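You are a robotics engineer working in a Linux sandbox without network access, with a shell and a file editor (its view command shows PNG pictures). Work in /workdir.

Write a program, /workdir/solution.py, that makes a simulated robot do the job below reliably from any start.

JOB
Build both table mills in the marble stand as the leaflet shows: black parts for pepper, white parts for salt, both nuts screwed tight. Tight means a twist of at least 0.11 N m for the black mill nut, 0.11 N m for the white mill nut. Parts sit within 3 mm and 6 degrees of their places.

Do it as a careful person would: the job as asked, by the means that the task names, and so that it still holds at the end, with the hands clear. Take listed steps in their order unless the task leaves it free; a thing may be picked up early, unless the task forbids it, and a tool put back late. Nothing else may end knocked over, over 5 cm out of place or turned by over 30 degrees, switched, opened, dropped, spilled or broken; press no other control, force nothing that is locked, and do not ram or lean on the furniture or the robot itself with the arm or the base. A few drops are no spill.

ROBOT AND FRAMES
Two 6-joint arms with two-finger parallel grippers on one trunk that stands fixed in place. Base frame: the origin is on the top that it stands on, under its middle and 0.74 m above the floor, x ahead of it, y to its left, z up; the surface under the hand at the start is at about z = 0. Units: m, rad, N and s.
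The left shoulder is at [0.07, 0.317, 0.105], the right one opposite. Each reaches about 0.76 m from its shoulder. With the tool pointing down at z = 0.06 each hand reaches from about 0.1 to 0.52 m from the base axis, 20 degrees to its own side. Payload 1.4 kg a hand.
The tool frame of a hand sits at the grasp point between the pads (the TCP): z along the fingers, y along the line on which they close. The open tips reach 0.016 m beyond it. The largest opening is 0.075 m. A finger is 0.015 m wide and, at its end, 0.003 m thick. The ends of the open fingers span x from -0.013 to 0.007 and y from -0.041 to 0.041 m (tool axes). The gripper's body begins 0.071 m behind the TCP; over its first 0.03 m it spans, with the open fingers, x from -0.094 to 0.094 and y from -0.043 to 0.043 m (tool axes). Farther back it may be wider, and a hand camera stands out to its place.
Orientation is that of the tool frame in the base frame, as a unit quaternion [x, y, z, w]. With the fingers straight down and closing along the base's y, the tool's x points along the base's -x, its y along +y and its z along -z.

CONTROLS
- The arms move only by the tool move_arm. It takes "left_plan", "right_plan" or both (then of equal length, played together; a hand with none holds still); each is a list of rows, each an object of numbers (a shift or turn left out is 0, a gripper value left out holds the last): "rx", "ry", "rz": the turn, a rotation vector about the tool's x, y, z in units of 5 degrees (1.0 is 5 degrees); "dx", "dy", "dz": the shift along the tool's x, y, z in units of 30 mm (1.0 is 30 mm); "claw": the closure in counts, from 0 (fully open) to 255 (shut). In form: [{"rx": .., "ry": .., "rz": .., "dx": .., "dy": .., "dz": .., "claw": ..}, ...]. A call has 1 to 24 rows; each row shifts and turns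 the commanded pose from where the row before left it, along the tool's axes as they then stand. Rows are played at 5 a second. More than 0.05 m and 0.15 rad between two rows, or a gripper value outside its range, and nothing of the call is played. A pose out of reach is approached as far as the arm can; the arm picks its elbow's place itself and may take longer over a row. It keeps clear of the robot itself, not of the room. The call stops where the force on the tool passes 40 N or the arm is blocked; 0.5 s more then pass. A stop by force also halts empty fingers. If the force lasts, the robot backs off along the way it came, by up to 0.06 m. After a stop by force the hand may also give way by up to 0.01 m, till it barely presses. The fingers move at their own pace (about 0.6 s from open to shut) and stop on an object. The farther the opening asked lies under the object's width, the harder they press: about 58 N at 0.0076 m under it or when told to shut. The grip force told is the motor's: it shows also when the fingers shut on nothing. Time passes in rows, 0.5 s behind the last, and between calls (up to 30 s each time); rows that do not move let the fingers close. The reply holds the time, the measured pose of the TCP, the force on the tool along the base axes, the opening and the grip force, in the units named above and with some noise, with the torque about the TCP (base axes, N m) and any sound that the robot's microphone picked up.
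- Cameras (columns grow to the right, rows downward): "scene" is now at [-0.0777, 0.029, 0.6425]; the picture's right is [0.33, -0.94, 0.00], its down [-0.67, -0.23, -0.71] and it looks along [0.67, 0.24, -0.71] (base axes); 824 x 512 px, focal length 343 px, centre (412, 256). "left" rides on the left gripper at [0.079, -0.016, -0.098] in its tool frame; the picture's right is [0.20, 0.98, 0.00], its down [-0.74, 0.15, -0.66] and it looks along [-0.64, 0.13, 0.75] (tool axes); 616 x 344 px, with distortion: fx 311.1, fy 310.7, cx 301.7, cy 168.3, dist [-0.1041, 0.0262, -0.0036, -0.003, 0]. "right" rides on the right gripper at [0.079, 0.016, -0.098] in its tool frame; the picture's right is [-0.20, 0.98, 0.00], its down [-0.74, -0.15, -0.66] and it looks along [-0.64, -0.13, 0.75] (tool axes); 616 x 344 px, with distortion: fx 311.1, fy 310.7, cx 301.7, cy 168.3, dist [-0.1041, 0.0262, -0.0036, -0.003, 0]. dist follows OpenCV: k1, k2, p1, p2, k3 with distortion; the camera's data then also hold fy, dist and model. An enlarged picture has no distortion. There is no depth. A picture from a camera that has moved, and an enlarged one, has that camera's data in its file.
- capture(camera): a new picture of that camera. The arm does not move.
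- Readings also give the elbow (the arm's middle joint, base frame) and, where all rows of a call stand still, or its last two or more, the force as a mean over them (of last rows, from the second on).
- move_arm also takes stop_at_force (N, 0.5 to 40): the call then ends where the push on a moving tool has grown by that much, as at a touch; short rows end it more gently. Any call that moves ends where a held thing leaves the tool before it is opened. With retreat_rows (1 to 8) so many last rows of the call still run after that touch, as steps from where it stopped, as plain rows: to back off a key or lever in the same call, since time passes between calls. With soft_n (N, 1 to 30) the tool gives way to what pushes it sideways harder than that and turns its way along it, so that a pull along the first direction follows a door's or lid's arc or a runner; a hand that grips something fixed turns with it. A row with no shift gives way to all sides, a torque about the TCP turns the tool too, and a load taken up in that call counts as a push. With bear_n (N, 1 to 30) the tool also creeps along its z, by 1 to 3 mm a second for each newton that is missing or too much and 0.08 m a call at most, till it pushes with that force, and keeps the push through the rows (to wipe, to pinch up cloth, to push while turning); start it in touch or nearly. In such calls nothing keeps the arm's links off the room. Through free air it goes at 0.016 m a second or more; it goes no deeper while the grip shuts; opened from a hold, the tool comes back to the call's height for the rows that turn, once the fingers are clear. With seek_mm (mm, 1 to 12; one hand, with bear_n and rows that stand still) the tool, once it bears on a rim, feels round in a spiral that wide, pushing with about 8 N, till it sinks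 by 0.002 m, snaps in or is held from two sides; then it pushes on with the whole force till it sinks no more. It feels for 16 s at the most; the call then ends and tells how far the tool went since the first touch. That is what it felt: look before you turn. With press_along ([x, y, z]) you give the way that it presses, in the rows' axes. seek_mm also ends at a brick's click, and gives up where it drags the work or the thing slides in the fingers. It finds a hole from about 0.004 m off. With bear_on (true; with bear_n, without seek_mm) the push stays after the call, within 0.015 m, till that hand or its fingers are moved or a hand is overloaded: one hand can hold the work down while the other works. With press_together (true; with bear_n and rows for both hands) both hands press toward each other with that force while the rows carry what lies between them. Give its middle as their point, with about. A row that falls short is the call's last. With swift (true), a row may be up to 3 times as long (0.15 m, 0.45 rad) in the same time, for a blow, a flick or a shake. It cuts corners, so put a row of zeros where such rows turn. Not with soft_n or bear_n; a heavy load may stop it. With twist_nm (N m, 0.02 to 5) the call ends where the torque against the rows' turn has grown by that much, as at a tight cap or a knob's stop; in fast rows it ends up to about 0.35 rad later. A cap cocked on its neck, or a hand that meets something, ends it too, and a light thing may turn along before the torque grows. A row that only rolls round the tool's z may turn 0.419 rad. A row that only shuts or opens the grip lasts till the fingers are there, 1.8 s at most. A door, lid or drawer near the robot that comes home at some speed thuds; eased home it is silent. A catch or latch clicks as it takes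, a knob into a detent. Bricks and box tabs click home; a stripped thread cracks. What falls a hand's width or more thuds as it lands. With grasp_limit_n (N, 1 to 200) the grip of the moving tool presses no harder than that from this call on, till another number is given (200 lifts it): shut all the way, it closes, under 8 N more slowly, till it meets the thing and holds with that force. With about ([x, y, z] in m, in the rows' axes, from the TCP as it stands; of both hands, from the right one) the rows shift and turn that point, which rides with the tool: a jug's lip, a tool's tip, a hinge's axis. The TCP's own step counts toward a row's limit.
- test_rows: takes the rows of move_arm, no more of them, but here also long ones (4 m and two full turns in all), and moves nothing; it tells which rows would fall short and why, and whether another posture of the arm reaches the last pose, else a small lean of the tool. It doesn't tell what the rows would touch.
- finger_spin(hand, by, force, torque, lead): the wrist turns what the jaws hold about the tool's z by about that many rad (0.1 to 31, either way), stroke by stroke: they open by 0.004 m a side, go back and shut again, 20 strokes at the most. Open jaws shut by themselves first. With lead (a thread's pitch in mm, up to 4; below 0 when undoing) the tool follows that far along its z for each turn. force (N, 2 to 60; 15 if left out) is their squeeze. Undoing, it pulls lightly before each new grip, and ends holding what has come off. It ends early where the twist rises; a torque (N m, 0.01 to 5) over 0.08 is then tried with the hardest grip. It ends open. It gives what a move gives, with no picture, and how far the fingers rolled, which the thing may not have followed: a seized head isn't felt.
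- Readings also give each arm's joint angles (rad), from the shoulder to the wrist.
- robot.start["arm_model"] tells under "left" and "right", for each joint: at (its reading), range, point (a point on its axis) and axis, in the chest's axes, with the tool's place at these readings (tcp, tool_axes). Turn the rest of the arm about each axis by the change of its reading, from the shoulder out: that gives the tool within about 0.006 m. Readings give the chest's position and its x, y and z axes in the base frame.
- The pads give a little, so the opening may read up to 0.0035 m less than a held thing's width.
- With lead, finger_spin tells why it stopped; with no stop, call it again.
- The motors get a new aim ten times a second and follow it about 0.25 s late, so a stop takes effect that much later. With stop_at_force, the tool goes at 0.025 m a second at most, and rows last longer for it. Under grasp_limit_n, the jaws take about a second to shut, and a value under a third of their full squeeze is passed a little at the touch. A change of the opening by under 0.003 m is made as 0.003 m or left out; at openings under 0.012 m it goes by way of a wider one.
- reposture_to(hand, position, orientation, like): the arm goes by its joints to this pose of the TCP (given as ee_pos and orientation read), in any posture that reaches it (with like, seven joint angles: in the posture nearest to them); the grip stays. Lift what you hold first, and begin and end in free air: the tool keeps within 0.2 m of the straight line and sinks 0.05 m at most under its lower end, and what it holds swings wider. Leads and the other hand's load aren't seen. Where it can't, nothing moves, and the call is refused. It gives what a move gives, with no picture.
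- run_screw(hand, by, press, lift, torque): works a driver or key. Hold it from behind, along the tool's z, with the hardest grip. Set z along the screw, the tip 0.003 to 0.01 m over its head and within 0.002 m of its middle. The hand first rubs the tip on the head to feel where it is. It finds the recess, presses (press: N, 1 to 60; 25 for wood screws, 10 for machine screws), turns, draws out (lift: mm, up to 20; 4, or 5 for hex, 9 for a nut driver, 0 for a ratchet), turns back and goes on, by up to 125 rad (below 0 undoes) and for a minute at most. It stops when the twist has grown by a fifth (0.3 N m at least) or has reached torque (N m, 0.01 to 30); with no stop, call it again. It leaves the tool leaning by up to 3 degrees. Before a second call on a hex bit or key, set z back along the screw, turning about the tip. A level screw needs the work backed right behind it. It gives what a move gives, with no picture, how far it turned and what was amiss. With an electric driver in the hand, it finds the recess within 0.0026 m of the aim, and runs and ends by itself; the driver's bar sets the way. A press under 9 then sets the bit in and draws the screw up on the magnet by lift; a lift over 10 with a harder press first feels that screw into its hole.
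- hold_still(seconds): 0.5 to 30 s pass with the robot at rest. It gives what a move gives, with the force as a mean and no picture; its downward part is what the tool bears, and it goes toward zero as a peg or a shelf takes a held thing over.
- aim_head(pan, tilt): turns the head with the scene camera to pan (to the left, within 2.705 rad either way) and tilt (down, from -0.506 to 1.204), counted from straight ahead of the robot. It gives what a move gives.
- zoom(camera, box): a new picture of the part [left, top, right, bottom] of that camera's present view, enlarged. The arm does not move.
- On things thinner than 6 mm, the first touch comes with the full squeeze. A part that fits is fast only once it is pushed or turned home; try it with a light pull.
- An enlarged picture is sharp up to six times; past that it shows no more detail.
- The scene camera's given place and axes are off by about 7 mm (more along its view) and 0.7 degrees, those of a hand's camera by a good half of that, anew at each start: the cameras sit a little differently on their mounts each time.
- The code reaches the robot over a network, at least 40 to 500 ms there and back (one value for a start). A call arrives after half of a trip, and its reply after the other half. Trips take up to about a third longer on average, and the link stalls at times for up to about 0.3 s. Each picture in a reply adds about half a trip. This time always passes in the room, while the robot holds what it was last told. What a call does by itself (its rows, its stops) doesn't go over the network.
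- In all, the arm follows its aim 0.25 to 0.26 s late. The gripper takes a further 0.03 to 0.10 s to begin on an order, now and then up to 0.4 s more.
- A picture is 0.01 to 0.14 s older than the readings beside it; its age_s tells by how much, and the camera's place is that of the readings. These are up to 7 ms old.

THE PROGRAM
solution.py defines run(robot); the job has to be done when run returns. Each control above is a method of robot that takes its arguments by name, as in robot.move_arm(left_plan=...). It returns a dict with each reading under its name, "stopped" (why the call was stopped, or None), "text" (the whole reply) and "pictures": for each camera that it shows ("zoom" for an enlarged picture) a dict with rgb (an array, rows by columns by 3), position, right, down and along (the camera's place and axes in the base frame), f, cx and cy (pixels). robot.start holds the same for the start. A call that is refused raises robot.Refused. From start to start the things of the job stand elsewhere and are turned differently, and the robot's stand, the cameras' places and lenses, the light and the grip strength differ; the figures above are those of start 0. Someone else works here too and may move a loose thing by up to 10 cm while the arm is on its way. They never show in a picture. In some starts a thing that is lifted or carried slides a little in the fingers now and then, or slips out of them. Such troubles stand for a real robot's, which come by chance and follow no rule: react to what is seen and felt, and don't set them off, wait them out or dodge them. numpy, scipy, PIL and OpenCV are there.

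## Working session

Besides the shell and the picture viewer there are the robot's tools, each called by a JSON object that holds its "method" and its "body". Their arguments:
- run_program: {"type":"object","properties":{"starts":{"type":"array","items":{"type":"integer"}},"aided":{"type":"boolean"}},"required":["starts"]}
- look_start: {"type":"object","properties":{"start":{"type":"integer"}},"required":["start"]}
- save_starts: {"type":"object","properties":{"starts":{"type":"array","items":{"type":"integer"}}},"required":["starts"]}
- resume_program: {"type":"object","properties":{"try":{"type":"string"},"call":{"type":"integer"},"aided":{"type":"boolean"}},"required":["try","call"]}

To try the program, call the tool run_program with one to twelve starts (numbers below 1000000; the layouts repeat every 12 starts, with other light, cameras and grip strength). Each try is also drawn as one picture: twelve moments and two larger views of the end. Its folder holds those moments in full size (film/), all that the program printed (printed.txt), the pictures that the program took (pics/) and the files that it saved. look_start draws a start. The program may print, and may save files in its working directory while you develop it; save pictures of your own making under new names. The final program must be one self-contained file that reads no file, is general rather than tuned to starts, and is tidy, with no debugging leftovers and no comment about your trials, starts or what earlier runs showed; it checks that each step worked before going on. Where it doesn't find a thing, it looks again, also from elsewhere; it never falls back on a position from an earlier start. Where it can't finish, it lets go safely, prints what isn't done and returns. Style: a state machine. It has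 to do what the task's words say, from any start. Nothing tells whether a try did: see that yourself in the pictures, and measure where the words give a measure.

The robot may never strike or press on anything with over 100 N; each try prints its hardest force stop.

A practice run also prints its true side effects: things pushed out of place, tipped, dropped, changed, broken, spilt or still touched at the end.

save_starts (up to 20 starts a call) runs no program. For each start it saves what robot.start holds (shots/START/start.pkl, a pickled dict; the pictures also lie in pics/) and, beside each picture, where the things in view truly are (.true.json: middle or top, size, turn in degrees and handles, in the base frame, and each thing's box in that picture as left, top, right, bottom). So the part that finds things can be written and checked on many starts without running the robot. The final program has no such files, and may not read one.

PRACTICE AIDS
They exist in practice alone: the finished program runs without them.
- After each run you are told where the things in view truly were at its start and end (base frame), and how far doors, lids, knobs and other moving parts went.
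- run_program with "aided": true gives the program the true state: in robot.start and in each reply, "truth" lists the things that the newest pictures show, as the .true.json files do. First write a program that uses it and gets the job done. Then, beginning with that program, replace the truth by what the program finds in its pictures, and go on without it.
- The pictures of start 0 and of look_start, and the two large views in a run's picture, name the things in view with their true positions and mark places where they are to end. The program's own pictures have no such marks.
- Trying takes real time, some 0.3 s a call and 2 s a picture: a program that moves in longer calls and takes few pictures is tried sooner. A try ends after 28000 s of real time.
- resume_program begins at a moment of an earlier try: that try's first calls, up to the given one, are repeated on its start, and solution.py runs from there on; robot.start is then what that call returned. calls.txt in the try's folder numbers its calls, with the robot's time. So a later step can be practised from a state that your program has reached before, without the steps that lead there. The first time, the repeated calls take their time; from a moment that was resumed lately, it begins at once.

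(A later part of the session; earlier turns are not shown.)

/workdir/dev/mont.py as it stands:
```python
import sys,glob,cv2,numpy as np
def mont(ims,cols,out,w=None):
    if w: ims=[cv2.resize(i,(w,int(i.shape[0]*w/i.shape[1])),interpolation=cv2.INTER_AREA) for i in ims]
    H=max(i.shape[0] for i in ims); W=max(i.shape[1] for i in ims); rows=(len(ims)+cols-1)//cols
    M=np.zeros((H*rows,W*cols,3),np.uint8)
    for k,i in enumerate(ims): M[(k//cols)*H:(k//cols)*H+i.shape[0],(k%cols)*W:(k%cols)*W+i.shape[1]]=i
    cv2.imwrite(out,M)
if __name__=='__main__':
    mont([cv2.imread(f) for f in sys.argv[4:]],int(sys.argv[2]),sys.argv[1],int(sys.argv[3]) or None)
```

View /workdir/runs/042_start104/film.png

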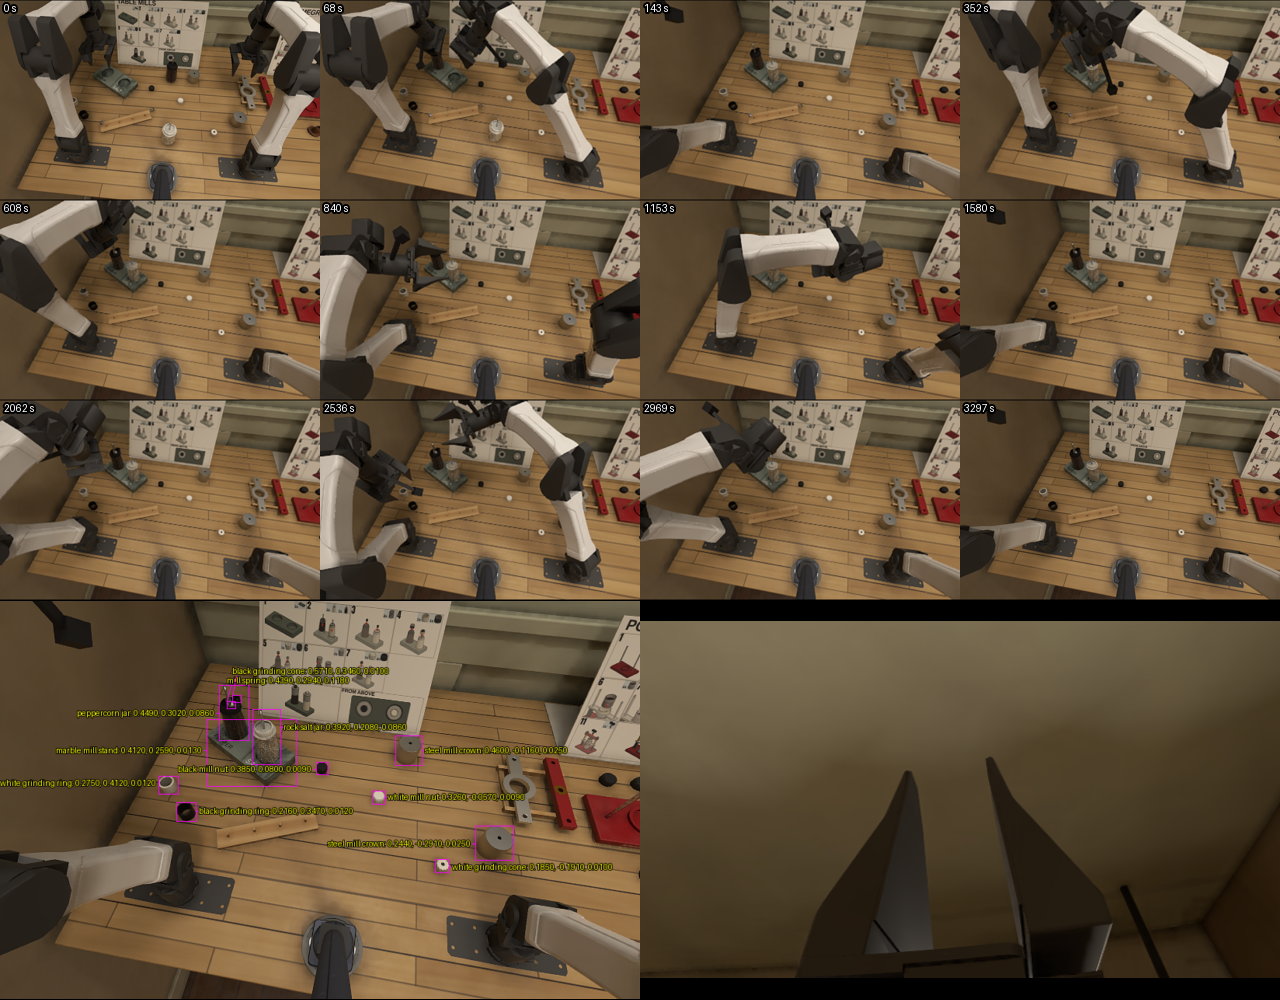

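View /workdir/runs/042_start107/film.png

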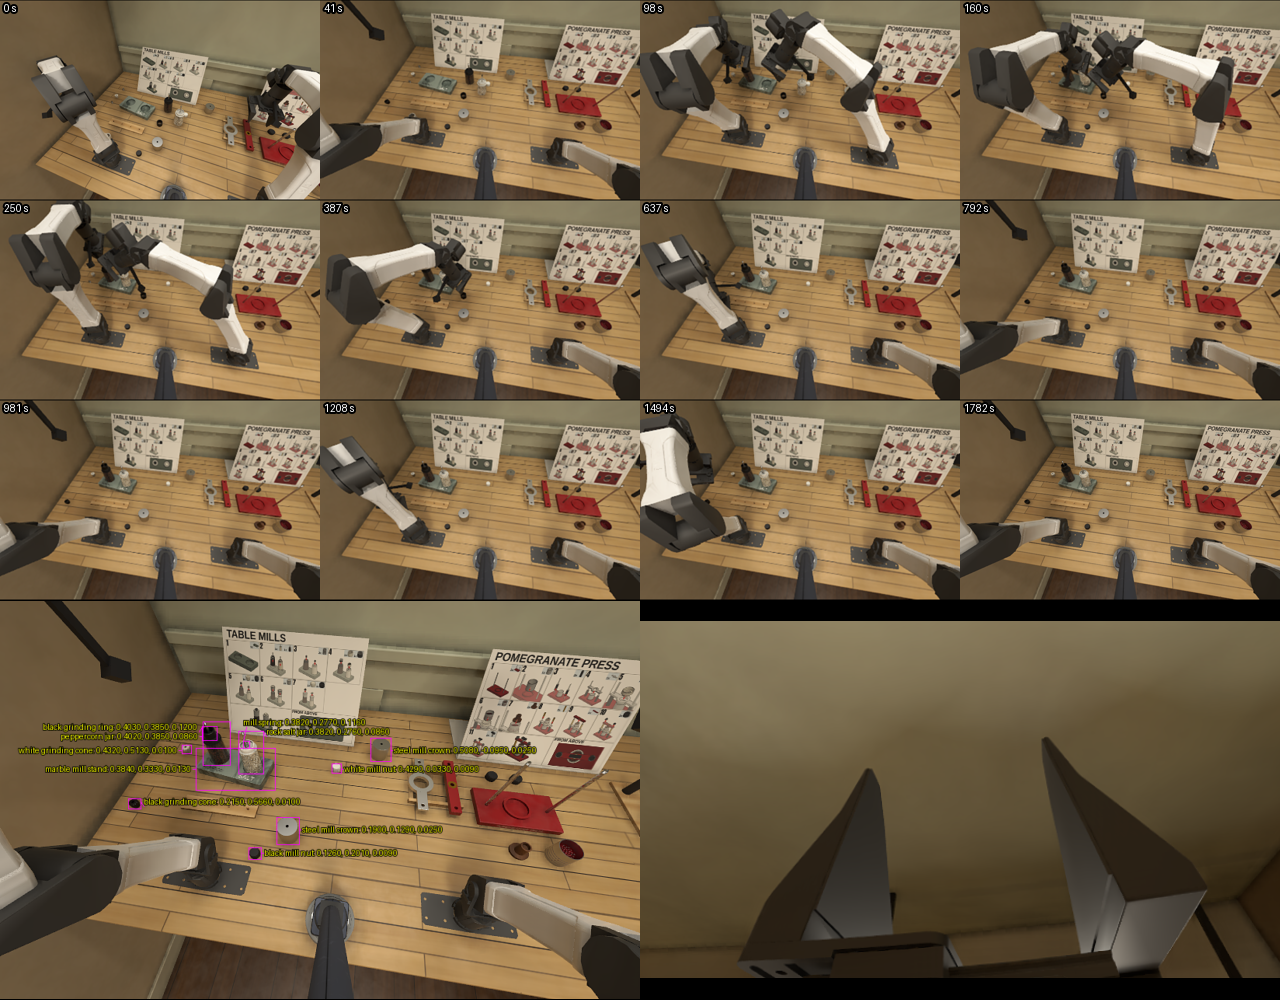

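```bash
cd /workdir/runs/042_start104; ls; ls pics | wc -l; head -30 calls.txt | cut -c1-200; cat ../../dev/pics.py
```

```text
calls.txt
film
film.png
pics
printed.txt
solution.py
6252
1 0.1 s capture
2 0.3 s capture
3 3.0 s move_arm
4 3.1 s zoom
5 6.2 s move_arm
6 6.3 s zoom
7 9.2 s move_arm
8 9.3 s zoom
9 12.3 s move_arm
10 12.5 s zoom
11 13.9 s aim_head
12 14.0 s capture
13 14.2 s zoom
14 14.8 s zoom
15 15.1 s zoom
16 15.4 s zoom
17 15.6 s zoom
18 16.1 s zoom
19 16.3 s zoom
20 16.6 s zoom
21 16.8 s zoom
22 17.1 s zoom
23 18.4 s zoom
24 19.0 s zoom
25 19.7 s zoom
26 20.5 s zoom
27 21.2 s zoom
28 21.9 s zoom
29 22.6 s zoom
30 23.4 s zoom
"""pics.py RUN cols width calls... : raw pictures by call number"""
import sys,glob,cv2,os,json,numpy as np
from mont import mont
def picfiles(run):
    R=glob.glob(f'/workdir/runs/{run}*')[0]
    F=[f for f in sorted(glob.glob(R+'/pics/*.png'),key=lambda f:int(os.path.basename(f).split('_')[0])) if not os.path.basename(f).startswith('000')]
    L=[int(l.split()[0]) for l in open(R+'/calls.txt') if l[0].isdigit() and l.split()[3] in('zoom','capture')]
    return dict(zip(L[::-1],F[::-1]))
if __name__=='__main__':
    P=picfiles(sys.argv[1]); ims=[]
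    for a in sys.argv[4:]:
        lo,hi=(a.split('-')*2)[:2]
        for n in range(int(lo),int(hi)+1):
            if n in P:
                im=(255*(cv2.imread(P[n])/255.)**(1/1.3)).astype(np.uint8); cv2.putText(im,str(n),(4,18),0,.7,(255,255,0),2); ims.append(cv2.resize(im,(824,512)) if im.shape[1]==824 else cv2.copyMakeBorder(cv2.resize(im,(824,460)),0,52,0,0,0))
    mont(ims,int(sys.argv[2]),'/tmp/a.png',int(sys.argv[3]) or None)
```

```bash
cd /workdir/runs/042_start104; awk '$2>140 && $2<700 {printf "%s%s ", $1, substr($4,1,1)}' calls.txt | fold -w 200; echo; grep -v "zoom\|move_arm\|test_rows" calls.txt | head -20; cat printed.txt | head -20
```

```text
160m 161t 162m 163z 164z 165t 166m 167z 168m 169m 170z 171z 172z 173z 174z 175z 176z 177z 178z 179z 180z 181z 182z 183z 184z 185z 186z 187z 188z 189z 190z 191z 192z 193z 194z 195z 196z 197z 198z 199z 
200z 201z 202z 203z 204z 205z 206z 207z 208z 209m 210t 211m 212z 213z 214t 215m 216z 217m 218z 219m 220z 221m 222z 223m 224z 225m 226m 227z 228t 229m 230m 231m 232z 233z 234z 235z 236z 237z 238m 239z 
240z 241z 242m 243z 244z 245z 246m 247z 248z 249z 250m 251z 252z 253z 254m 255z 256z 257z 258m 259z 260z 261z 262m 263z 264z 265z 266m 267z 268z 269z 270m 271z 272z 273z 274m 275z 276z 277z 278m 279z 
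280z 281z 282z 283z 284m 285z 286z 287z 288m 289z 290z 291z 292m 293m 294m 295z 296z 297z 298z 299z 300z 301m 302z 303z 304z 305z 306z 307z 308z 309z 310z 311z 312z 313z 314z 315z 316m 317z 318m 319z 
320m 321z 322m 323z 324m 325z 326m 327m 328m 329m 330m 331z 332z 333z 334z 335z 336z 337z 338z 339z 340z 341z 342z 343z 344z 345z 346z 347z 348z 349z 350z 351z 352t 353m 354m 355z 356z 357z 358z 359z 
360z 361z 362z 363z 364m 365z 366z 367z 368z 369z 370z 371z 372z 373z 374z 375z 376z 377z 378z 379m 380z 381z 382z 383z 384z 385z 386z 387z 388z 389z 390z 391z 392z 393z 394z 395z 396z 397z 398m 399m 
400m 401z 402z 403z 404z 405z 406z 407z 408z 409z 410z 411z 412z 413z 414z 415z 416z 417z 418z 419z 420z 421z 422z 423z 424z 425z 426z 427z 428z 429z 430z 431z 432z 433z 434z 435z 436z 437z 438z 439z 
440z 441z 442m 443t 444m 445z 446z 447t 448m 449z 450m 451z 452m 453z 454m 455z 456m 457z 458m 459m 460z 461t 462m 463m 464z 465z 466z 467z 468z 469z 470m 471z 472z 473z 474m 475z 476z 477z 478m 479z 
480z 481z 482m 483z 484z 485z 486m 487z 488z 489z 490m 491m 492m 493z 494z 495m 496z 497m 498z 499m 500z 501m 502m 503z 504z 505z 506z 507z 508z 509z 510z 511z 512m 513m 514m 515z 516z 517m 518z 519m 
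520z 521m 522z 523m 524m 525z 526z 527z 528z 529z 530z 531m 532m 533m 534z 535z 536m 537m 538z 539m 540m 541z 542z 543z 544z 545z 546m 547z 548z 549z 550z 551z 552z 553z 554m 555m 556z 557z 558z 559z 
560z 561z 562z 563z 564z 565m 566z 567z 568z 569z 570z 571z 572z 573z 574z 575m 576z 577z 578z 579z 580z 581z 582z 583z 584z 585m 586z 587z 588z 589z 590z 591m 592z 593z 594z 595z 596z 597z 598z 599z 
600z 601z 602z 603z 604z 605z 606z 607z 608z 609z 610z 611m 612m 613z 614m 615t 616m 617z 618z 619m 620m 621z 622z 623z 624z 625z 626z 627z 628z 629z 630z 631z 632z 633z 634z 635z 636z 637z 638z 639z 
640z 641z 642z 643z 644z 645z 646z 647z 648z 649z 650z 651z 652z 653z 654z 655z 656z 657z 658z 659m 660m 661m 662z 663z 664z 665z 666z 667z 668z 669m 670m 671z 672z 673z 674z 675z 676z 677z 678z 679z 
680z 681z 682z 683z 684m 685z 686z 687z 688z 689z 690z 691z 692z 693z 694z 695z 696m 697z 698z 699z 700z 701z 702z 703z 704z 705z 706m 707z 708z 709z 710z 711z 712z 713z 714z 715z 716m 717z 718z 719z 
720z 721z 722z 723z 724z 725z 726z 727z 728m 729m 730z 731z 732z 733z 734z 735z 736z 737z 738z 739z 740z 741m 742m 743m 744z 745z 746z 747z 748z 749z 750z 751z 752z 753z 754z 755z 756z 757z 758z 759z 
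1 0.1 s capture
2 0.3 s capture
11 13.9 s aim_head
12 14.0 s capture
the jar of the pepper mill is in place
the jar of the salt mill is in place
pick: the steel spring was lost from sight
the spring of the pepper mill does not sit right
regrip: the left hand got no hold of the steel spring
check: the spring is not seen on the pepper mill
the spring of the pepper mill does not sit right
the spring of the pepper mill does not sit right
the spring of the pepper mill is in place
pick: the steel spring is not where it was seen
choose: neither hand can get at the steel spring
pick: the steel spring is not where it was seen
choose: neither hand can get at the steel spring
search: a steel spring is nowhere to be seen
the spring of the salt mill does not sit right
regrip: the steel spring was lost from sight
check: the spring is not seen on the salt mill
pick: the steel spring is not where it was seen
choose: neither hand can get at the steel spring
pick: the steel spring is not where it was seen
```

```bash
cd /workdir/dev; python pics.py 042_start104 4 380 163 164 167 212 213 216 218 220 222 224 227 232 233 234 235 236
```

```text
(no output)
```

View /tmp/a.png

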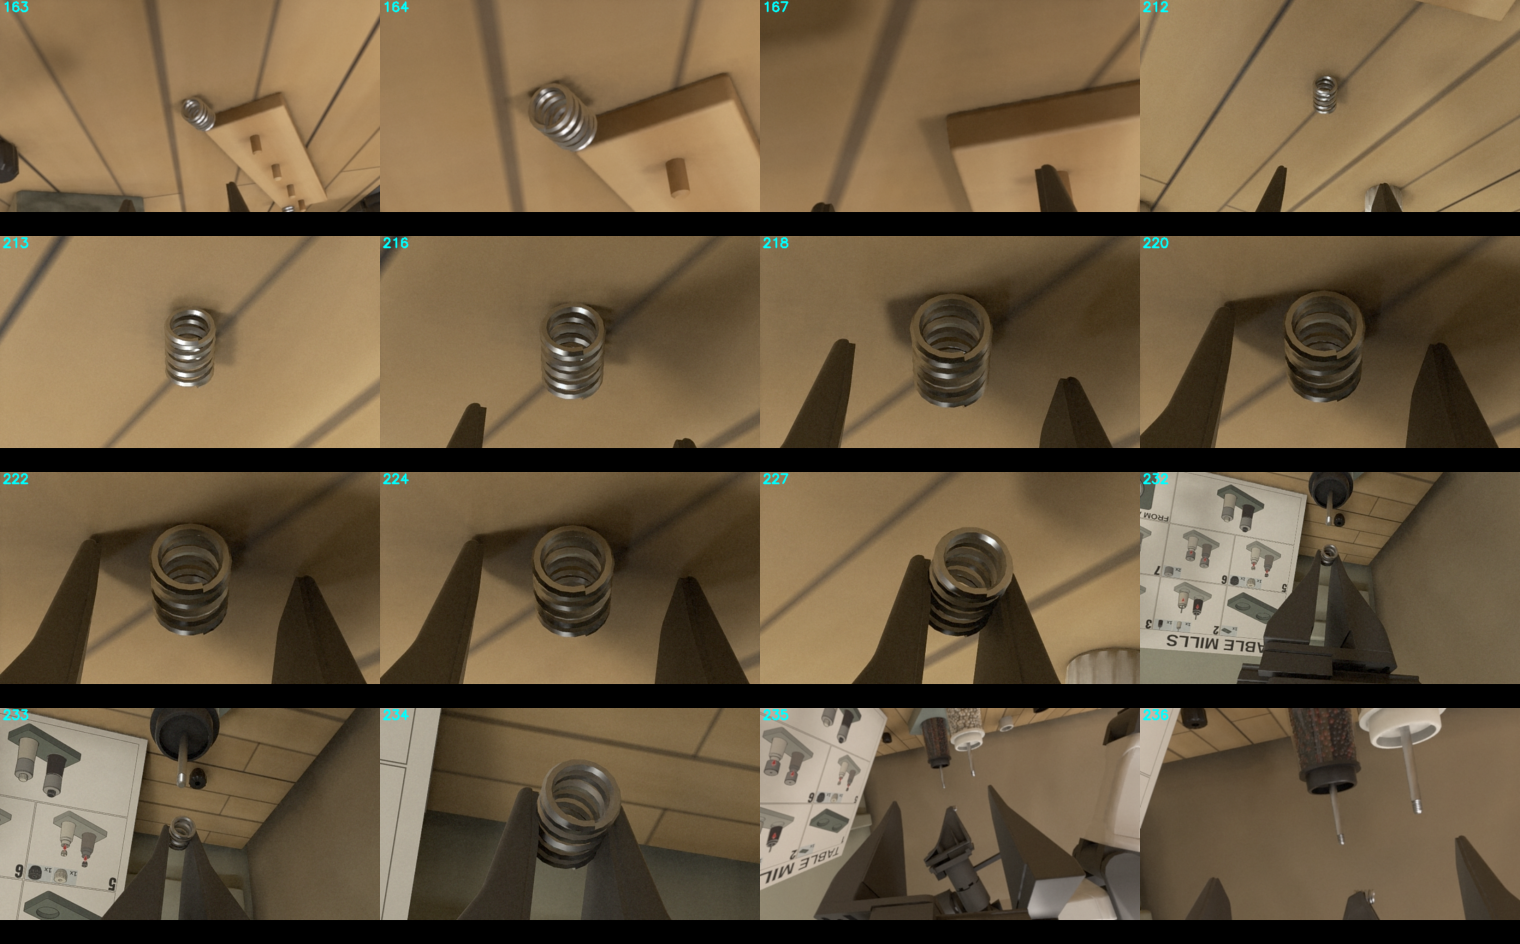

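```bash
cd /workdir/dev; python pics.py 042_start104 4 380 237 239 241 245 253 261 269 277 283 287 291 295 297 300 317 325
```

```text
(no output)
```

View /tmp/a.png

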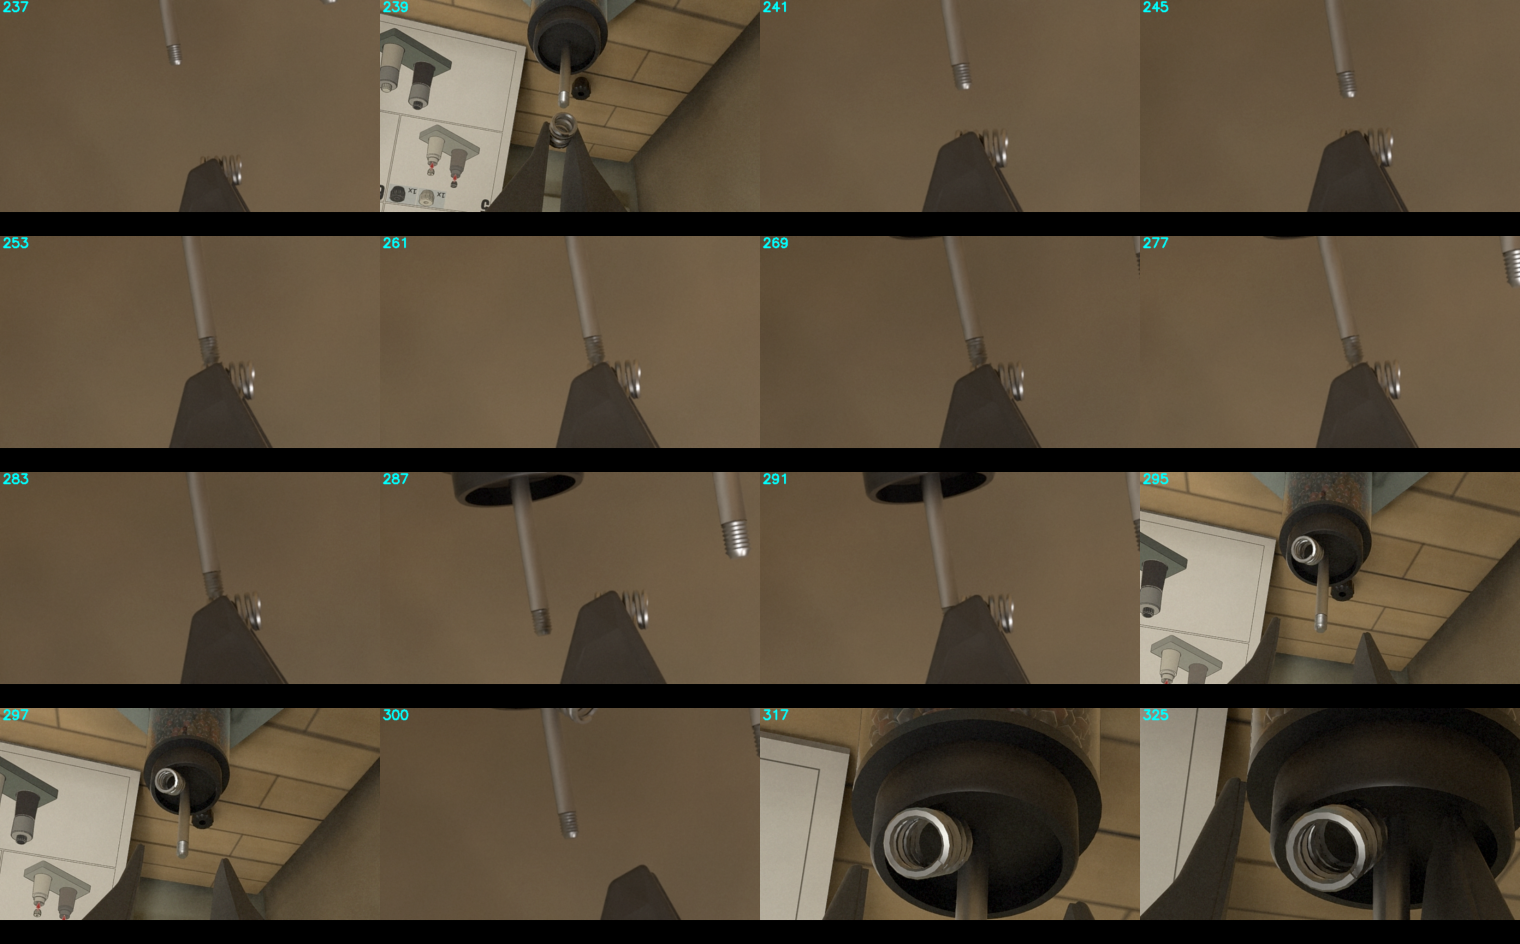

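```bash
cd /workdir/dev; cat p3_arm.py | sed -n 95,350p; grep -n "def stances" -A14 p*.py
```

```text
    """The calls to the robot, and its latest readings."""

    def __init__(self, robot):
        self.robot, self.readings = robot, dict(robot.start)

    def call(self, control, **arguments):
        try:
            reply = getattr(self.robot, control)(**arguments)
        except self.robot.Refused as refusal:
            raise Trouble(f"{control} was refused: {refusal}") from None
        self.readings.update(reply)
        return reply


class Camera:
    """Takes enlarged pictures of chosen spots. `error` is where, by its given place, it sees the base frame."""

    def __init__(self, link, name):
        self.link, self.name, self.error = link, name, ORIGIN
        self.whole = View(link.call("capture", camera=name)["pictures"][name])

    def nominal(self, points):
        """Where these points would have to be for the first picture to show them as the next one will."""
        return self.error.point(points)

    def mounting_error(self):
        return np.zeros(3)

    def enlarge(self, pixel, times):
        half = self.whole.size / (2 * np.clip(times, 1.0, 6.0))
        middle = np.clip(pixel, half, self.whole.size - half)
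        box = [float(v) for v in (*(middle - half), *(middle + half))]
        view = View(self.link.call("zoom", camera=self.name, box=box)["pictures"]["zoom"])
        view.eye, view.axes = self.error.local(view.eye + self.mounting_error()), view.axes @ self.error.R
        return view

    def look(self, points, border):
        """A picture that holds these points and `border` (m) around them."""
        points = self.nominal(np.atleast_2d(points))
        pixels = self.whole.project(points)
        pad = border * self.whole.f / max(self.whole.depth(points).min(), 0.03)
        low, high = pixels.min(axis=0) - pad, pixels.max(axis=0) + pad
        return self.enlarge((low + high) / 2, (self.whole.size / (high - low)).min())


class HeadCamera(Camera):
    """Looks down on the whole table; the plates under the arms show how far off its given place is."""

    def __init__(self, link):
        link.call("aim_head", pan=0.15, tilt=1.0)
        super().__init__(link, "scene")
        view = self.look(PLATES.corners, 0.03)
        fit = Fit(view, PLATES, ORIGIN, 0.015, vec(0.03, 0.012, 0.025), pivot=view.eye[2]).run(6)
        if fit.score > 0.5:
            self.error = fit.pose


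class HandCamera(Camera):
    """Its pictures are placed by the arm's readings and by `shift`, its measured offset on the mount."""

    def __init__(self, arm):
        super().__init__(arm.link, arm.name)
        self.arm, self.first_pose, self.shift, self.trust = arm, arm.pose, np.zeros(3), 0.6
        self.place = arm.pose.local(self.whole.eye)
        self.sight = unit(self.whole.axes[2] - 0.2 * self.whole.axes[1]) @ arm.pose.R

    def nominal(self, points):
        return self.first_pose.point(self.arm.pose.local(super().nominal(points)) - self.shift)

    def mounting_error(self):
        return self.arm.pose.R @ self.shift

    def frames(self, local):
        """Whether points, given in the tool's frame, show in the picture beyond the fingers."""
        pixels = self.whole.project(self.first_pose.point(local))
        return self.whole.holds(pixels, 30) & (pixels[..., 1] < 0.6 * self.whole.size[1])

    def with_bearings(self, landmarks, screens):
        """A copy, good while the arm stands, whose error is measured by known (shape, pose) pairs if they show."""
        view = self.enlarge(self.whole.size / 2, 1.0)
        middle = Pose(view.on_plane(view.size * (0.5, 0.35)))
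        fit = rough_fit(view, Group([(shape, middle.inverse() * pose) for shape, pose in landmarks]), middle, screens)
        camera = copy.copy(self)
        camera.error = fit.pose * middle.inverse() if fit.score > 0.55 else ORIGIN
        return camera

    def true_up(self):
        """Measures the camera's offset by where it sees its own fingertips; the clearest measurement holds."""
        pose = self.arm.pose
        view = self.look(pose.point(vec(0, 0, -0.005)), 0.045)
        fit = Fit(view, fingertips(self.arm.opening), pose, 0.005, 0.005).run(2)
        if fit.score > self.trust:
            self.trust, self.shift = fit.score, self.shift - pose.local(fit.pose.p)


class Arm:
    """Moves one arm through poses that are given as the readings give them."""

    STEP, TURN = 0.035, 0.13

    def __init__(self, link, name, side):
        self.link, self.name, self.chain = link, name, Chain(side)
        self.camera = HandCamera(self)
        self.load = None        # the Thing in the fingers
        self.grip = self.first_grip = None      # its pose in the tool's frame: now, and as it was taken

    def reading(self, what):
        return np.array(self.link.readings[f"{self.name}_{what}"], float)

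    @property
    def pose(self):
        return Pose(self.reading("ee_pos"), Rotation.from_quat(self.reading("orientation")).as_matrix())

    @property
    def opening(self):
        return float(self.reading("gripper_width"))

    @property
    def posture(self):
        return self.chain.solve(self.pose.p, self.pose.R)[0]

    def body(self, shrink=1.0):
        """The arm as it stands, as a (shape, pose) pair."""
        centres, radii = self.chain.balls(self.posture, self.chain.hand_balls(self.opening))
        return Balls(centres, radii * shrink), ORIGIN

    def fingers(self):
        """The fingers as they stand, as (shape, pose) pairs."""
        pose = self.pose
        return [(block, pose * Pose((0, side * self.opening / 2, 0))) for side in (-1, 1) for block in FINGERS[side]]

    def screens(self, camera):
        """The arm as far as it may hide things from this camera."""
        if camera is not self.camera:
            return [self.body(0.85)]
        centres, radii = self.chain.balls(self.posture, np.zeros((0, 4)))
        return self.fingers() + [(PALM, self.pose), (Balls(centres, 0.85 * radii), ORIGIN)]

    @staticmethod
    def rows(poses):
        rows = []
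        for a, b in zip(poses, poses[1:]):
            step = np.r_[a.local(b.p) / 0.03, rotvec_of(a.R.T @ b.R) / np.radians(5)]
            rows.append(dict(zip(("dx", "dy", "dz", "rx", "ry", "rz"), map(float, step))))
        return rows

    @staticmethod
    def claw_row(opening):
        return {"claw": float(np.clip(255 * (1 - opening / WIDEST), 0, 255))}

    def play(self, rows, **options):
        """Plays rows. Tells whether a stop that was asked for ended them; any other stop is a Trouble."""
        options = {name: value for name, value in options.items() if value is not None}
        for first in range(0, len(rows), 24):
            stopped = self.link.call("move_arm", **{f"{self.name}_plan": rows[first:first + 24]}, **options)["stopped"]
            if stopped and "asked" not in stopped:
                raise Trouble(f"the {self.name} arm {stopped.split(';')[0]}")
            if stopped:
                return True
        return False

    def reaches(self, poses):
        """Whether the robot, which keeps clear of its body by its own rules, would go through these poses."""
        first = self.chain.solve(poses[0].p, poses[0].R)[0]
        lead = [Pose(*self.chain.links(q)[:2]) for q in np.linspace(self.posture, first, 6, endpoint=False)]
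        reply = self.link.call("test_rows", **{f"{self.name}_plan": self.rows(lead + poses)})
        short = re.search(r"short: row ([\d, ]+)", reply["text"])
        return not short or max(map(int, re.findall(r"\d+", short.group(1)))) < len(lead)

    def line(self, start, goal, step, turn):
        swing = rotvec_of(goal.R @ start.R.T)
        count = int(max(norm(goal.p - start.p) / step, norm(swing) / turn)) + 1
        return [Pose(start.p + (goal.p - start.p) * t, rot(swing * t) @ start.R) for t in np.linspace(0, 1, count + 1)]

    def slide(self, goal, step=0.015, **options):
        """Moves in a straight line; tells whether a touch stopped it."""
        return self.play(self.rows(self.line(self.pose, goal, step, 0.1)), **options)

    def settle(self, goal, tolerance=1.0 * MM):
        """Moves in a straight line, and again for what the soft joints left over."""
        for _ in range(3):
            self.slide(goal)
            if norm(self.pose.p - goal.p) < tolerance:
                break
        if norm(self.pose.p - goal.p) > 0.008:
            raise Trouble(f"the {self.name} arm fell short of its goal")

    def sweep(self, postures):
        """Moves evenly from posture to posture, slowly at the ends."""
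        poses = [Pose(*self.chain.links(postures[0])[:2])]
        for a, b in zip(postures, postures[1:]):
            p, R = self.chain.links(np.linspace(a, b, 200))[:2]
            turns = Rotation.from_matrix(R[1:] @ np.swapaxes(R[:-1], 1, 2)).magnitude()
            effort = np.r_[0, np.cumsum(np.maximum(norm(np.diff(p, axis=0)) / self.STEP, turns / self.TURN))]
            marks = np.linspace(0, effort[-1], int(effort[-1]) + 2)
            marks = np.sort(np.r_[marks[1:], 0.3 * marks[1], marks[-1] - 0.3 * marks[1]])
            for t in np.interp(marks, effort, np.linspace(0, 1, 200)):
                poses.append(Pose(*self.chain.links(a + (b - a) * t)[:2]))
        self.play(self.rows(poses))

    def open(self, opening):
        if abs(opening - self.opening) > 0.003:
            self.play([self.claw_row(opening)])

    @staticmethod
    def centred(grip, shape):
        """A part's pose in the tool's frame, drawn to the middle between the fingers."""
        endwise = abs(grip.axis[1]) > 0.7
        held = grip.on_axis(shape.height / 2 if endwise else np.clip(grip.local(TIPS)[2], 0, shape.height))
        squared = grip.axis * ((0, 1, 0) if endwise else (1, 0, 1))
        return grip.turned(turn_onto(grip.axis, squared), held).shifted(vec(0, -held[1], 0))

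    def take(self, thing, pose, force):
        """Shuts the fingers on a part that was seen at this pose."""
        grip = self.centred(self.pose.inverse() * pose, thing.shape)
        self.play([self.claw_row(0.0)], grasp_limit_n=force)
        self.load, self.grip, self.first_grip = thing, grip, grip
        if not self.holding():
            self.let_go()
            raise Trouble(f"the {self.name} hand got no hold of the {thing}")

    def review_grip(self, screens=()):
        """Fits the held part, which may have slid or turned between the fingers but cannot have moved through them."""
        shape, across, screens = self.load.shape, self.pose.R[:, 1], self.fingers() + list(screens)

        def fitted(view, grip, slide, turn):
            guess = self.pose * self.centred(grip, shape)
            spread, tilt = lopsided(across, 0.0008, slide), lopsided(across, turn, 0.015)
            return Fit(view, shape, guess, spread, tilt, screens).run()

        corners = (self.pose * self.grip).point(shape.corners)
        fit = fitted(self.camera.look(corners, 0.008), self.grip, 0.0012, 0.025)
        others = [fitted(fit.view, self.first_grip, 0.004, 0.12)] if fit.score < 0.7 else []
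        if max(one.score for one in [fit] + others) < 0.5:
            view = self.camera.look(corners, 0.008 + shape.height / 2)
            others += [fitted(view, self.first_grip.turned(vec(0, turn, 0), TIPS), 0.005, 0.12)
                       for turn in (-0.75, -0.5, -0.25, 0.25, 0.5, 0.75)]
        moved = [one for one in others if one.score > 0.55 and one.evidence > fit.evidence + 0.1]
        fit = max(moved, key=lambda one: one.evidence, default=fit)
        if fit.score < 0.42:
            return None
        self.grip = self.pose.inverse() * fit.pose
        return fit

    def holding(self):
        shape, grip = self.load.shape, self.first_grip
        width = shape.height if abs(grip.axis[1]) > 0.7 else shape.width_at(grip.local(TIPS)[2])
        return max(width - 0.0085, 0.0015) < self.opening < width + 0.003

    def check_load(self):
        if self.load and not self.holding():
            raise Trouble(f"the {self.name} hand has lost its hold of the {self.load}")

    def let_go(self):
        self.open(self.load.opening)
        self.load = None
p5_survey.py:200:def stances(kind, lying):
p5_survey.py-201-    """The axes that a part may have on the table, each with the height of its middle; for fallen jars see Filling."""
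p5_survey.py-202-    shape = SHAPES[kind]
p5_survey.py-203-    if lying:
p5_survey.py-204-        angles = [] if kind == "jar" else np.arange(0, np.pi * (2 - shape.reversible), np.pi / 6)
p5_survey.py-205-        return [(level(angle), shape.radius) for angle in angles]
p5_survey.py-206-    return [(axis, shape.height / 2) for axis in ([UP] if shape.reversible or kind == "jar" else [UP, -UP])]
p5_survey.py-207-
p5_survey.py-208-
p5_survey.py-209-class Spot:
p5_survey.py-210-    """A round patch in a top view that may be a part."""
p5_survey.py-211-
p5_survey.py-212-    KINDS = {19: ("jar", "crown"), 9: ("ring", "cone", "nut"), 4: ("spring",)}      # by the patch's size in cells
p5_survey.py-213-
p5_survey.py-214-    def __init__(self, top, cell, size, floor, promise):
```

```bash
cd /workdir/dev; cat p4_world.py p7_scout.py; ls ../runs/042_start104/pics | sed -n 300,304p; cat "$(ls ../runs/042_start104/pics/*.json | sed -n 150p)"
```

```text
# ---------------------------------------------------------------------------------- the world

COLOURS = ("black", "white")
STEPS = ("jar", "spring", "ring", "cone", "crown", "nut")       # the leaflet's order
STEEL = ("spring", "crown")                                     # these fit either mill


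class Thing:
    """A part of a mill; its pose has its origin in the middle of the part's underside."""

    def __init__(self, kind, colour, pose, score=1.0):
        self.kind, self.colour, self.pose, self.score = kind, "steel" if kind in STEEL else colour, pose, score
        self.shape, self.tries = SHAPES[kind], 0
        self.rough = False      # whether it was only seen from afar by a hand's camera that had no bearings
        self.shunned = []       # the tool's axes in the grasps that were tried on it
        self.sightings = {}     # by arm: its pose in that arm's readings
        self.opening = min(2 * self.shape.radius + 0.02, WIDEST)

    def __str__(self):
        return f"{self.colour} {self.kind}"

    @property
    def label(self):
        return self.kind, self.colour

    @property
    def middle(self):
        return self.pose.on_axis(self.shape.height / 2)

    def middle_for(self, arm):
        """Its middle in this arm's readings, as far as that is known."""
        return self.sightings.get(arm, self.pose).on_axis(self.shape.height / 2)

    @property
    def upright(self):
        return self.pose.axis[2] > 0.7

    @property
    def lying(self):
        return abs(self.pose.axis[2]) <= 0.7

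    @property
    def rest_height(self):
        """How high its middle is over what it rests on."""
        return self.shape.radius if self.lying else self.shape.height / 2

    def rest_at(self, middle):
        """Squares its pose to standing or lying, with its middle here."""
        axis = unit(self.pose.axis * (vec(1, 1, 0) if self.lying else UP))
        axis = axis * (-1 if self.shape.reversible and axis[2] < 0 else 1)
        self.pose = Pose.along(middle - axis * self.shape.height / 2, axis)

    def hidden(self, screens, eye):
        others = [(shape, pose) for shape, pose in screens if pose is not self.pose]
        return any_hides(others, self.pose.point(self.shape.corners[::4]), eye).mean() > 0.3

    def among(self, things):
        return any(self.kind == other.kind and norm(self.middle - other.middle) < 0.02 + self.shape.radius
                   for other in things)


class Mill:
    """One mill as far as it is built."""

    def __init__(self, colour):
        self.colour, self.well = colour, None
        self.checked, self.tight = True, False  # whether its last part was seen to sit right; whether its nut is tight
        self.parts, self.shapes = [], []        # with each part, the shape of all up to it

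    def __str__(self):
        return "pepper mill" if self.colour == "black" else "salt mill"

    @property
    def shape(self):
        return self.shapes[-1]

    def add(self, kind):
        self.shapes.append(self.shape.topped(SHAPES[kind], SEATS[kind]) if self.parts else SHAPES[kind])
        self.parts.append(kind)
        self.checked = False

    def remove(self):
        del self.parts[-1], self.shapes[-1]
        self.checked = True

    def needs(self):
        """The (kind, colour) of the parts that are still to come, in their order."""
        return [(kind, "steel" if kind in STEEL else self.colour) for kind in STEPS[len(self.parts):]]


class World:
    """What is known of the table, as (shape, pose) pairs and Things."""

    FEET = [(Block.slab(72, 200, 12), Pose((0.06, y, 0))) for y in (-0.3, 0.3)] + [(drum(54, 30), Pose((0.01, 0, 0)))]
    TURRETS = [(drum(42, 140), Pose((0.065, y, 0))) for y in (-0.3, 0.3)]
    MAST = (drum(38, 700), ORIGIN)
    # The robot keeps its hands out of these, which lie over its arms' plates.
    KEEP_OUT = [(Balls(np.linspace(-0.072, 0.072, 9)[:, None] * vec(0, 1, 0), np.full(9, 0.039)),
                 Pose((0.06, y, 0.041)))
                for y in (-0.3, 0.3)]

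    def __init__(self):
        self.room, self.clutter, self.loose = [], [], []
        self.stand = self.board = None
        self.mills = [Mill(colour) for colour in COLOURS]

    def fixtures(self, without=()):
        solids = self.FEET + self.room + [(STAND, self.stand)] * bool(self.stand and STAND not in without)
        return solids + [(mill.shape, Pose(mill.well)) for mill in self.mills if mill.parts and mill not in without]

    def furniture(self):
        """What stands fixed and may hide things."""
        return self.TURRETS + self.fixtures()

    def pegs(self):
        return [(PEG, self.board * Pose(peg)) for peg in PEGS] if self.board else []

    def solids(self, without=()):
        """What a hand has to keep clear of."""
        solids = self.fixtures(without) + self.clutter + self.pegs() + self.KEEP_OUT + [self.MAST]
        solids += [(BOARD, self.board)] * bool(self.board and BOARD not in without)
        return solids + [(thing.shape, thing.pose) for thing in self.loose if thing not in without]

    def landmarks(self):
        """The solids whose edges are known."""
        solids = self.furniture() + [(PLATES, ORIGIN)] + [(BOARD, self.board)] * bool(self.board)
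        solids = [(shape, pose) for shape, pose in solids if (shape.lines if isinstance(shape, Block) else shape.rims)]
        return solids[::-1] + [(thing.shape, thing.pose) for thing in self.loose if not thing.rough]

    def replace(self, old, new):
        """Notes a part that a hand has seen or put down, as resting squarely on what is under it."""
        new.rest_at(at_height(new.middle, self.floor(new.middle) + new.rest_height))
        new.tries, new.shunned, new.sightings = (old.tries, old.shunned, {}) if old else (0, [], {})
        self.loose = [thing for thing in self.loose if thing is not old] + [new]

    def slabs(self):
        return [(shape, pose) for shape, pose in ((STAND, self.stand), (BOARD, self.board)) if pose]

    def floor(self, point):
        """The height of what a part would stand on here."""
        under = [shape.height for shape, pose in self.slabs() if shape.gap(pose, at_height(point, 0.004)) < 0]
        return max(under, default=0.0)

    @staticmethod
    def within_reach(points):
        x, y = points[..., 0], points[..., 1]
        return (np.hypot(x - 0.06, np.abs(y) - 0.3) < 0.68) & (x > -0.03) & (np.hypot(x, y) > 0.085)

    def wanted(self):
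        """The (kind, colour) of each part that is not built in yet."""
        return [part for mill in self.mills for part in mill.needs()]


def less(wanted, things):
    """What remains of a list of (kind, colour) when these things are taken from it."""
    rest = list(wanted)
    for thing in things:
        if thing.label in rest:
            rest.remove(thing.label)
    return rest


def clearance(solids, centres, radii, most=0.04):
    """The least gap between any of the balls and any solid, up to `most`; balls lie along the last axis."""
    points = centres.reshape(-1, 3)
    radii = np.broadcast_to(radii, centres.shape[:-1]).ravel()
    gaps = np.full(len(points), most)
    for shape, pose in solids:
        corners = pose.point(shape.corners)
        low, high = corners.min(axis=0) - most, corners.max(axis=0) + most
        near = np.arange(len(points))
        for k in (2, 1, 0):
            near = near[(points[near, k] + radii[near] > low[k]) & (points[near, k] - radii[near] < high[k])]
        if len(near):
            gaps[near] = np.minimum(gaps[near], shape.gap(pose, points[near]) - radii[near])
    return gaps.reshape(centres.shape[:-1]).min(axis=-1)


# ---------------------------------------------------------------------------------- looking about

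def steep(points, eye):
    return unit(eye - points)[..., 2] > 0.67


class Scout:
    """Keeps the world up to date."""

    def __init__(self, crew):
        self.crew, self.world = crew, crew.world
        self.first_tones = self.last_glance = self.blind = self.lost_at = None
        self.mistaken = []      # Things that a close look did not bear out

    def credible(self, thing):
        """Whether a sighting deserves a close look: a clear one gets two, a faint one none near a mistaken one."""
        offs = [norm(thing.middle - other.middle) for other in self.mistaken if other.kind == thing.kind]
        if thing.score > 0.62:
            return sum(off < 0.015 for off in offs) < 2
        return all(off > 0.005 + 2 * thing.shape.radius for off in offs)

    def survey(self):
        """Looks over the whole table with the head camera."""
        world, head = self.world, self.crew.head
        top = TopView(head, 3)
        arms = [arm.body(0.85) for arm in self.crew.arms]
        world.room = world.room or find_room(top)
        find_stand(top, world, arms)
        survey = Survey(head, top, world, arms, 0.01, self.credible)
        world.board = find_board(top, head, survey.hidden) or world.board
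        screens = survey.screens + [(thing.shape, thing.pose) for thing in world.loose if thing.kind == "jar"]
        wanted = less(world.wanted(), [arm.load for arm in self.crew.arms if arm.load])
        kept = [thing for thing in world.loose if thing.label in wanted and thing.hidden(screens, top.eye)]
        found = survey.run(less(wanted, kept))
        for thing in world.loose:
            if thing not in kept and thing.label in less(wanted, found + kept) and survey.shows(thing):
                kept.append(thing)
        survey.known = kept
        if self.first_tones is None:
            self.first_tones = top.tones()
        elif less(wanted, found + kept):
            survey.run_on_changes(less(wanted, kept), self.first_tones)
        same = {new: old for new in found for old in world.loose if old.tries and norm(new.middle - old.middle) < 0.012}
        world.loose = [same.get(thing, thing) for thing in found] + [thing for thing in kept if not thing.among(found)]
        world.clutter = survey.clutter(kept)
        cells = np.stack(grid(np.arange(0, 0.7, 0.015), np.arange(-0.5, 0.8, 0.015), [0.008]), axis=1)
        bare = clearance(world.furniture() + [world.MAST], cells[:, None], 0.0) > 0.004
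        cells = cells[bare & world.within_reach(cells)]
        odd = clearance(world.clutter, cells[:, None], 0.0) < 0
        odd &= top.sample(np.float32(survey.other_job), top.project(cells)) < 0.5
        self.blind = cells[odd | ~survey.covers(cells)]
        self.last_glance = self.glance()

    def glance(self):
        arms = [arm.body(1.2) for arm in self.crew.arms]
        return TopView(self.crew.head, 1), arms, list(self.world.loose)

    def unchanged(self):
        """Whether a glance shows the table as it was, but for what the arms did since."""
        (before, arms_before, things), (now, arms, _) = self.last_glance, self.glance()
        taken = [(thing.shape, thing.pose) for thing in things if thing not in self.world.loose]
        mills = [(drum(36, 165), Pose(mill.well)) for mill in self.world.mills]
        expected = now.shadow(arms_before + arms + taken + mills + self.world.room, 14)
        changed = opened(np.abs(now.foreign - before.foreign) > 0.5, disc(3)) & ~expected
        self.last_glance = now, arms, list(self.world.loose)
        return not changed.any()

    def outlook(self, arm, worth):
        """The posture from which a hand's camera looks steeply down on the most of the blind cells, and their worth."""
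        planner = self.crew.planner(arm, WIDEST)
        q = self.crew.chance.uniform((-1.9, -0.8, 0.7, 0.5, -1.1, -1.95), (1.9, 1.1, 2.2, 1.45, 1.1, 1.95), (6000, 6))
        p, R = arm.chain.links(q)[:2]
        eyes = p + R @ arm.camera.place
        fit = ((R @ arm.camera.sight)[:, 2] < -0.7) & (eyes[:, 2] > 0.2) & (eyes[:, 2] < 0.45)
        fit[fit] = (np.minimum(*planner.room(q[fit])) > 0.03) & (arm.chain.outreach(q[fit]) > 0.065)
        q, p, R, eyes = q[fit], p[fit], R[fit], eyes[fit]
        framed = arm.camera.frames((self.blind - p[:, None]) @ R) & steep(self.blind, eyes[:, None])
        views = []
        for i in np.argsort(-(framed @ worth))[:30]:
            hidden = any_hides(self.world.furniture(), self.blind[framed[i]], eyes[i])
            views.append((worth[framed[i]] @ ~hidden, q[i], arm))
        return max(views, key=lambda view: view[0])

    def search(self):
        """Looks with a hand's camera at what is unseen so far, first where a part was lost; tells whether it did."""
        crew, world = self.crew, self.world
        if not len(self.blind):
            return False
        worth = np.exp(-(norm(self.blind - world.stand.p) / 0.45) ** 2)
        worth += 10 * np.exp(-(norm((self.blind - self.lost_at)[:, :2]) / 0.12) ** 2) if self.lost_at is not None else 0
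        gain, posture, arm = max((self.outlook(arm, worth) for arm in crew.arms), key=lambda view: view[0])
        if gain < 0.8:
            return False
        arm.open(WIDEST)
        crew.travel(arm, posture)
        screens = crew.left.screens(arm.camera) + crew.right.screens(arm.camera)
        camera = arm.camera.with_bearings(world.landmarks(), screens)
        top, rough = TopView(camera, 2), camera.error is ORIGIN
        screens = [(shape, camera.error.inverse() * pose) for shape, pose in screens]
        survey = Survey(camera, top, world, screens, 0.06 if rough else 0.025, self.credible)
        survey.known = world.loose
        for thing in survey.run(less(world.wanted(), world.loose)):
            thing.rough = rough
            world.loose.append(thing)
            world.clutter = [(shape, pose) for shape, pose in world.clutter if shape.gap(pose, thing.middle) > 0.005]
        looked_at = arm.camera.frames(arm.pose.local(self.blind)) & (crew.chance.random(len(self.blind)) < 0.5)
        self.blind = self.blind[~(steep(self.blind, top.eye) & (survey.covers(self.blind) | looked_at))]
        return True
1086_zoom.png
1087_zoom.json
1087_zoom.png
1089_zoom.json
1089_zoom.png
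{"position": [0.2844, -0.0979, 0.4285], "right": [-0.8215, 0.5349, -0.1973], "down": [0.5665, 0.7271, -0.3876], "along": [-0.064, -0.4302, -0.9004], "f": 1685.9, "cx": -518.1, "cy": 739.3, "age_s": 0.034}
```

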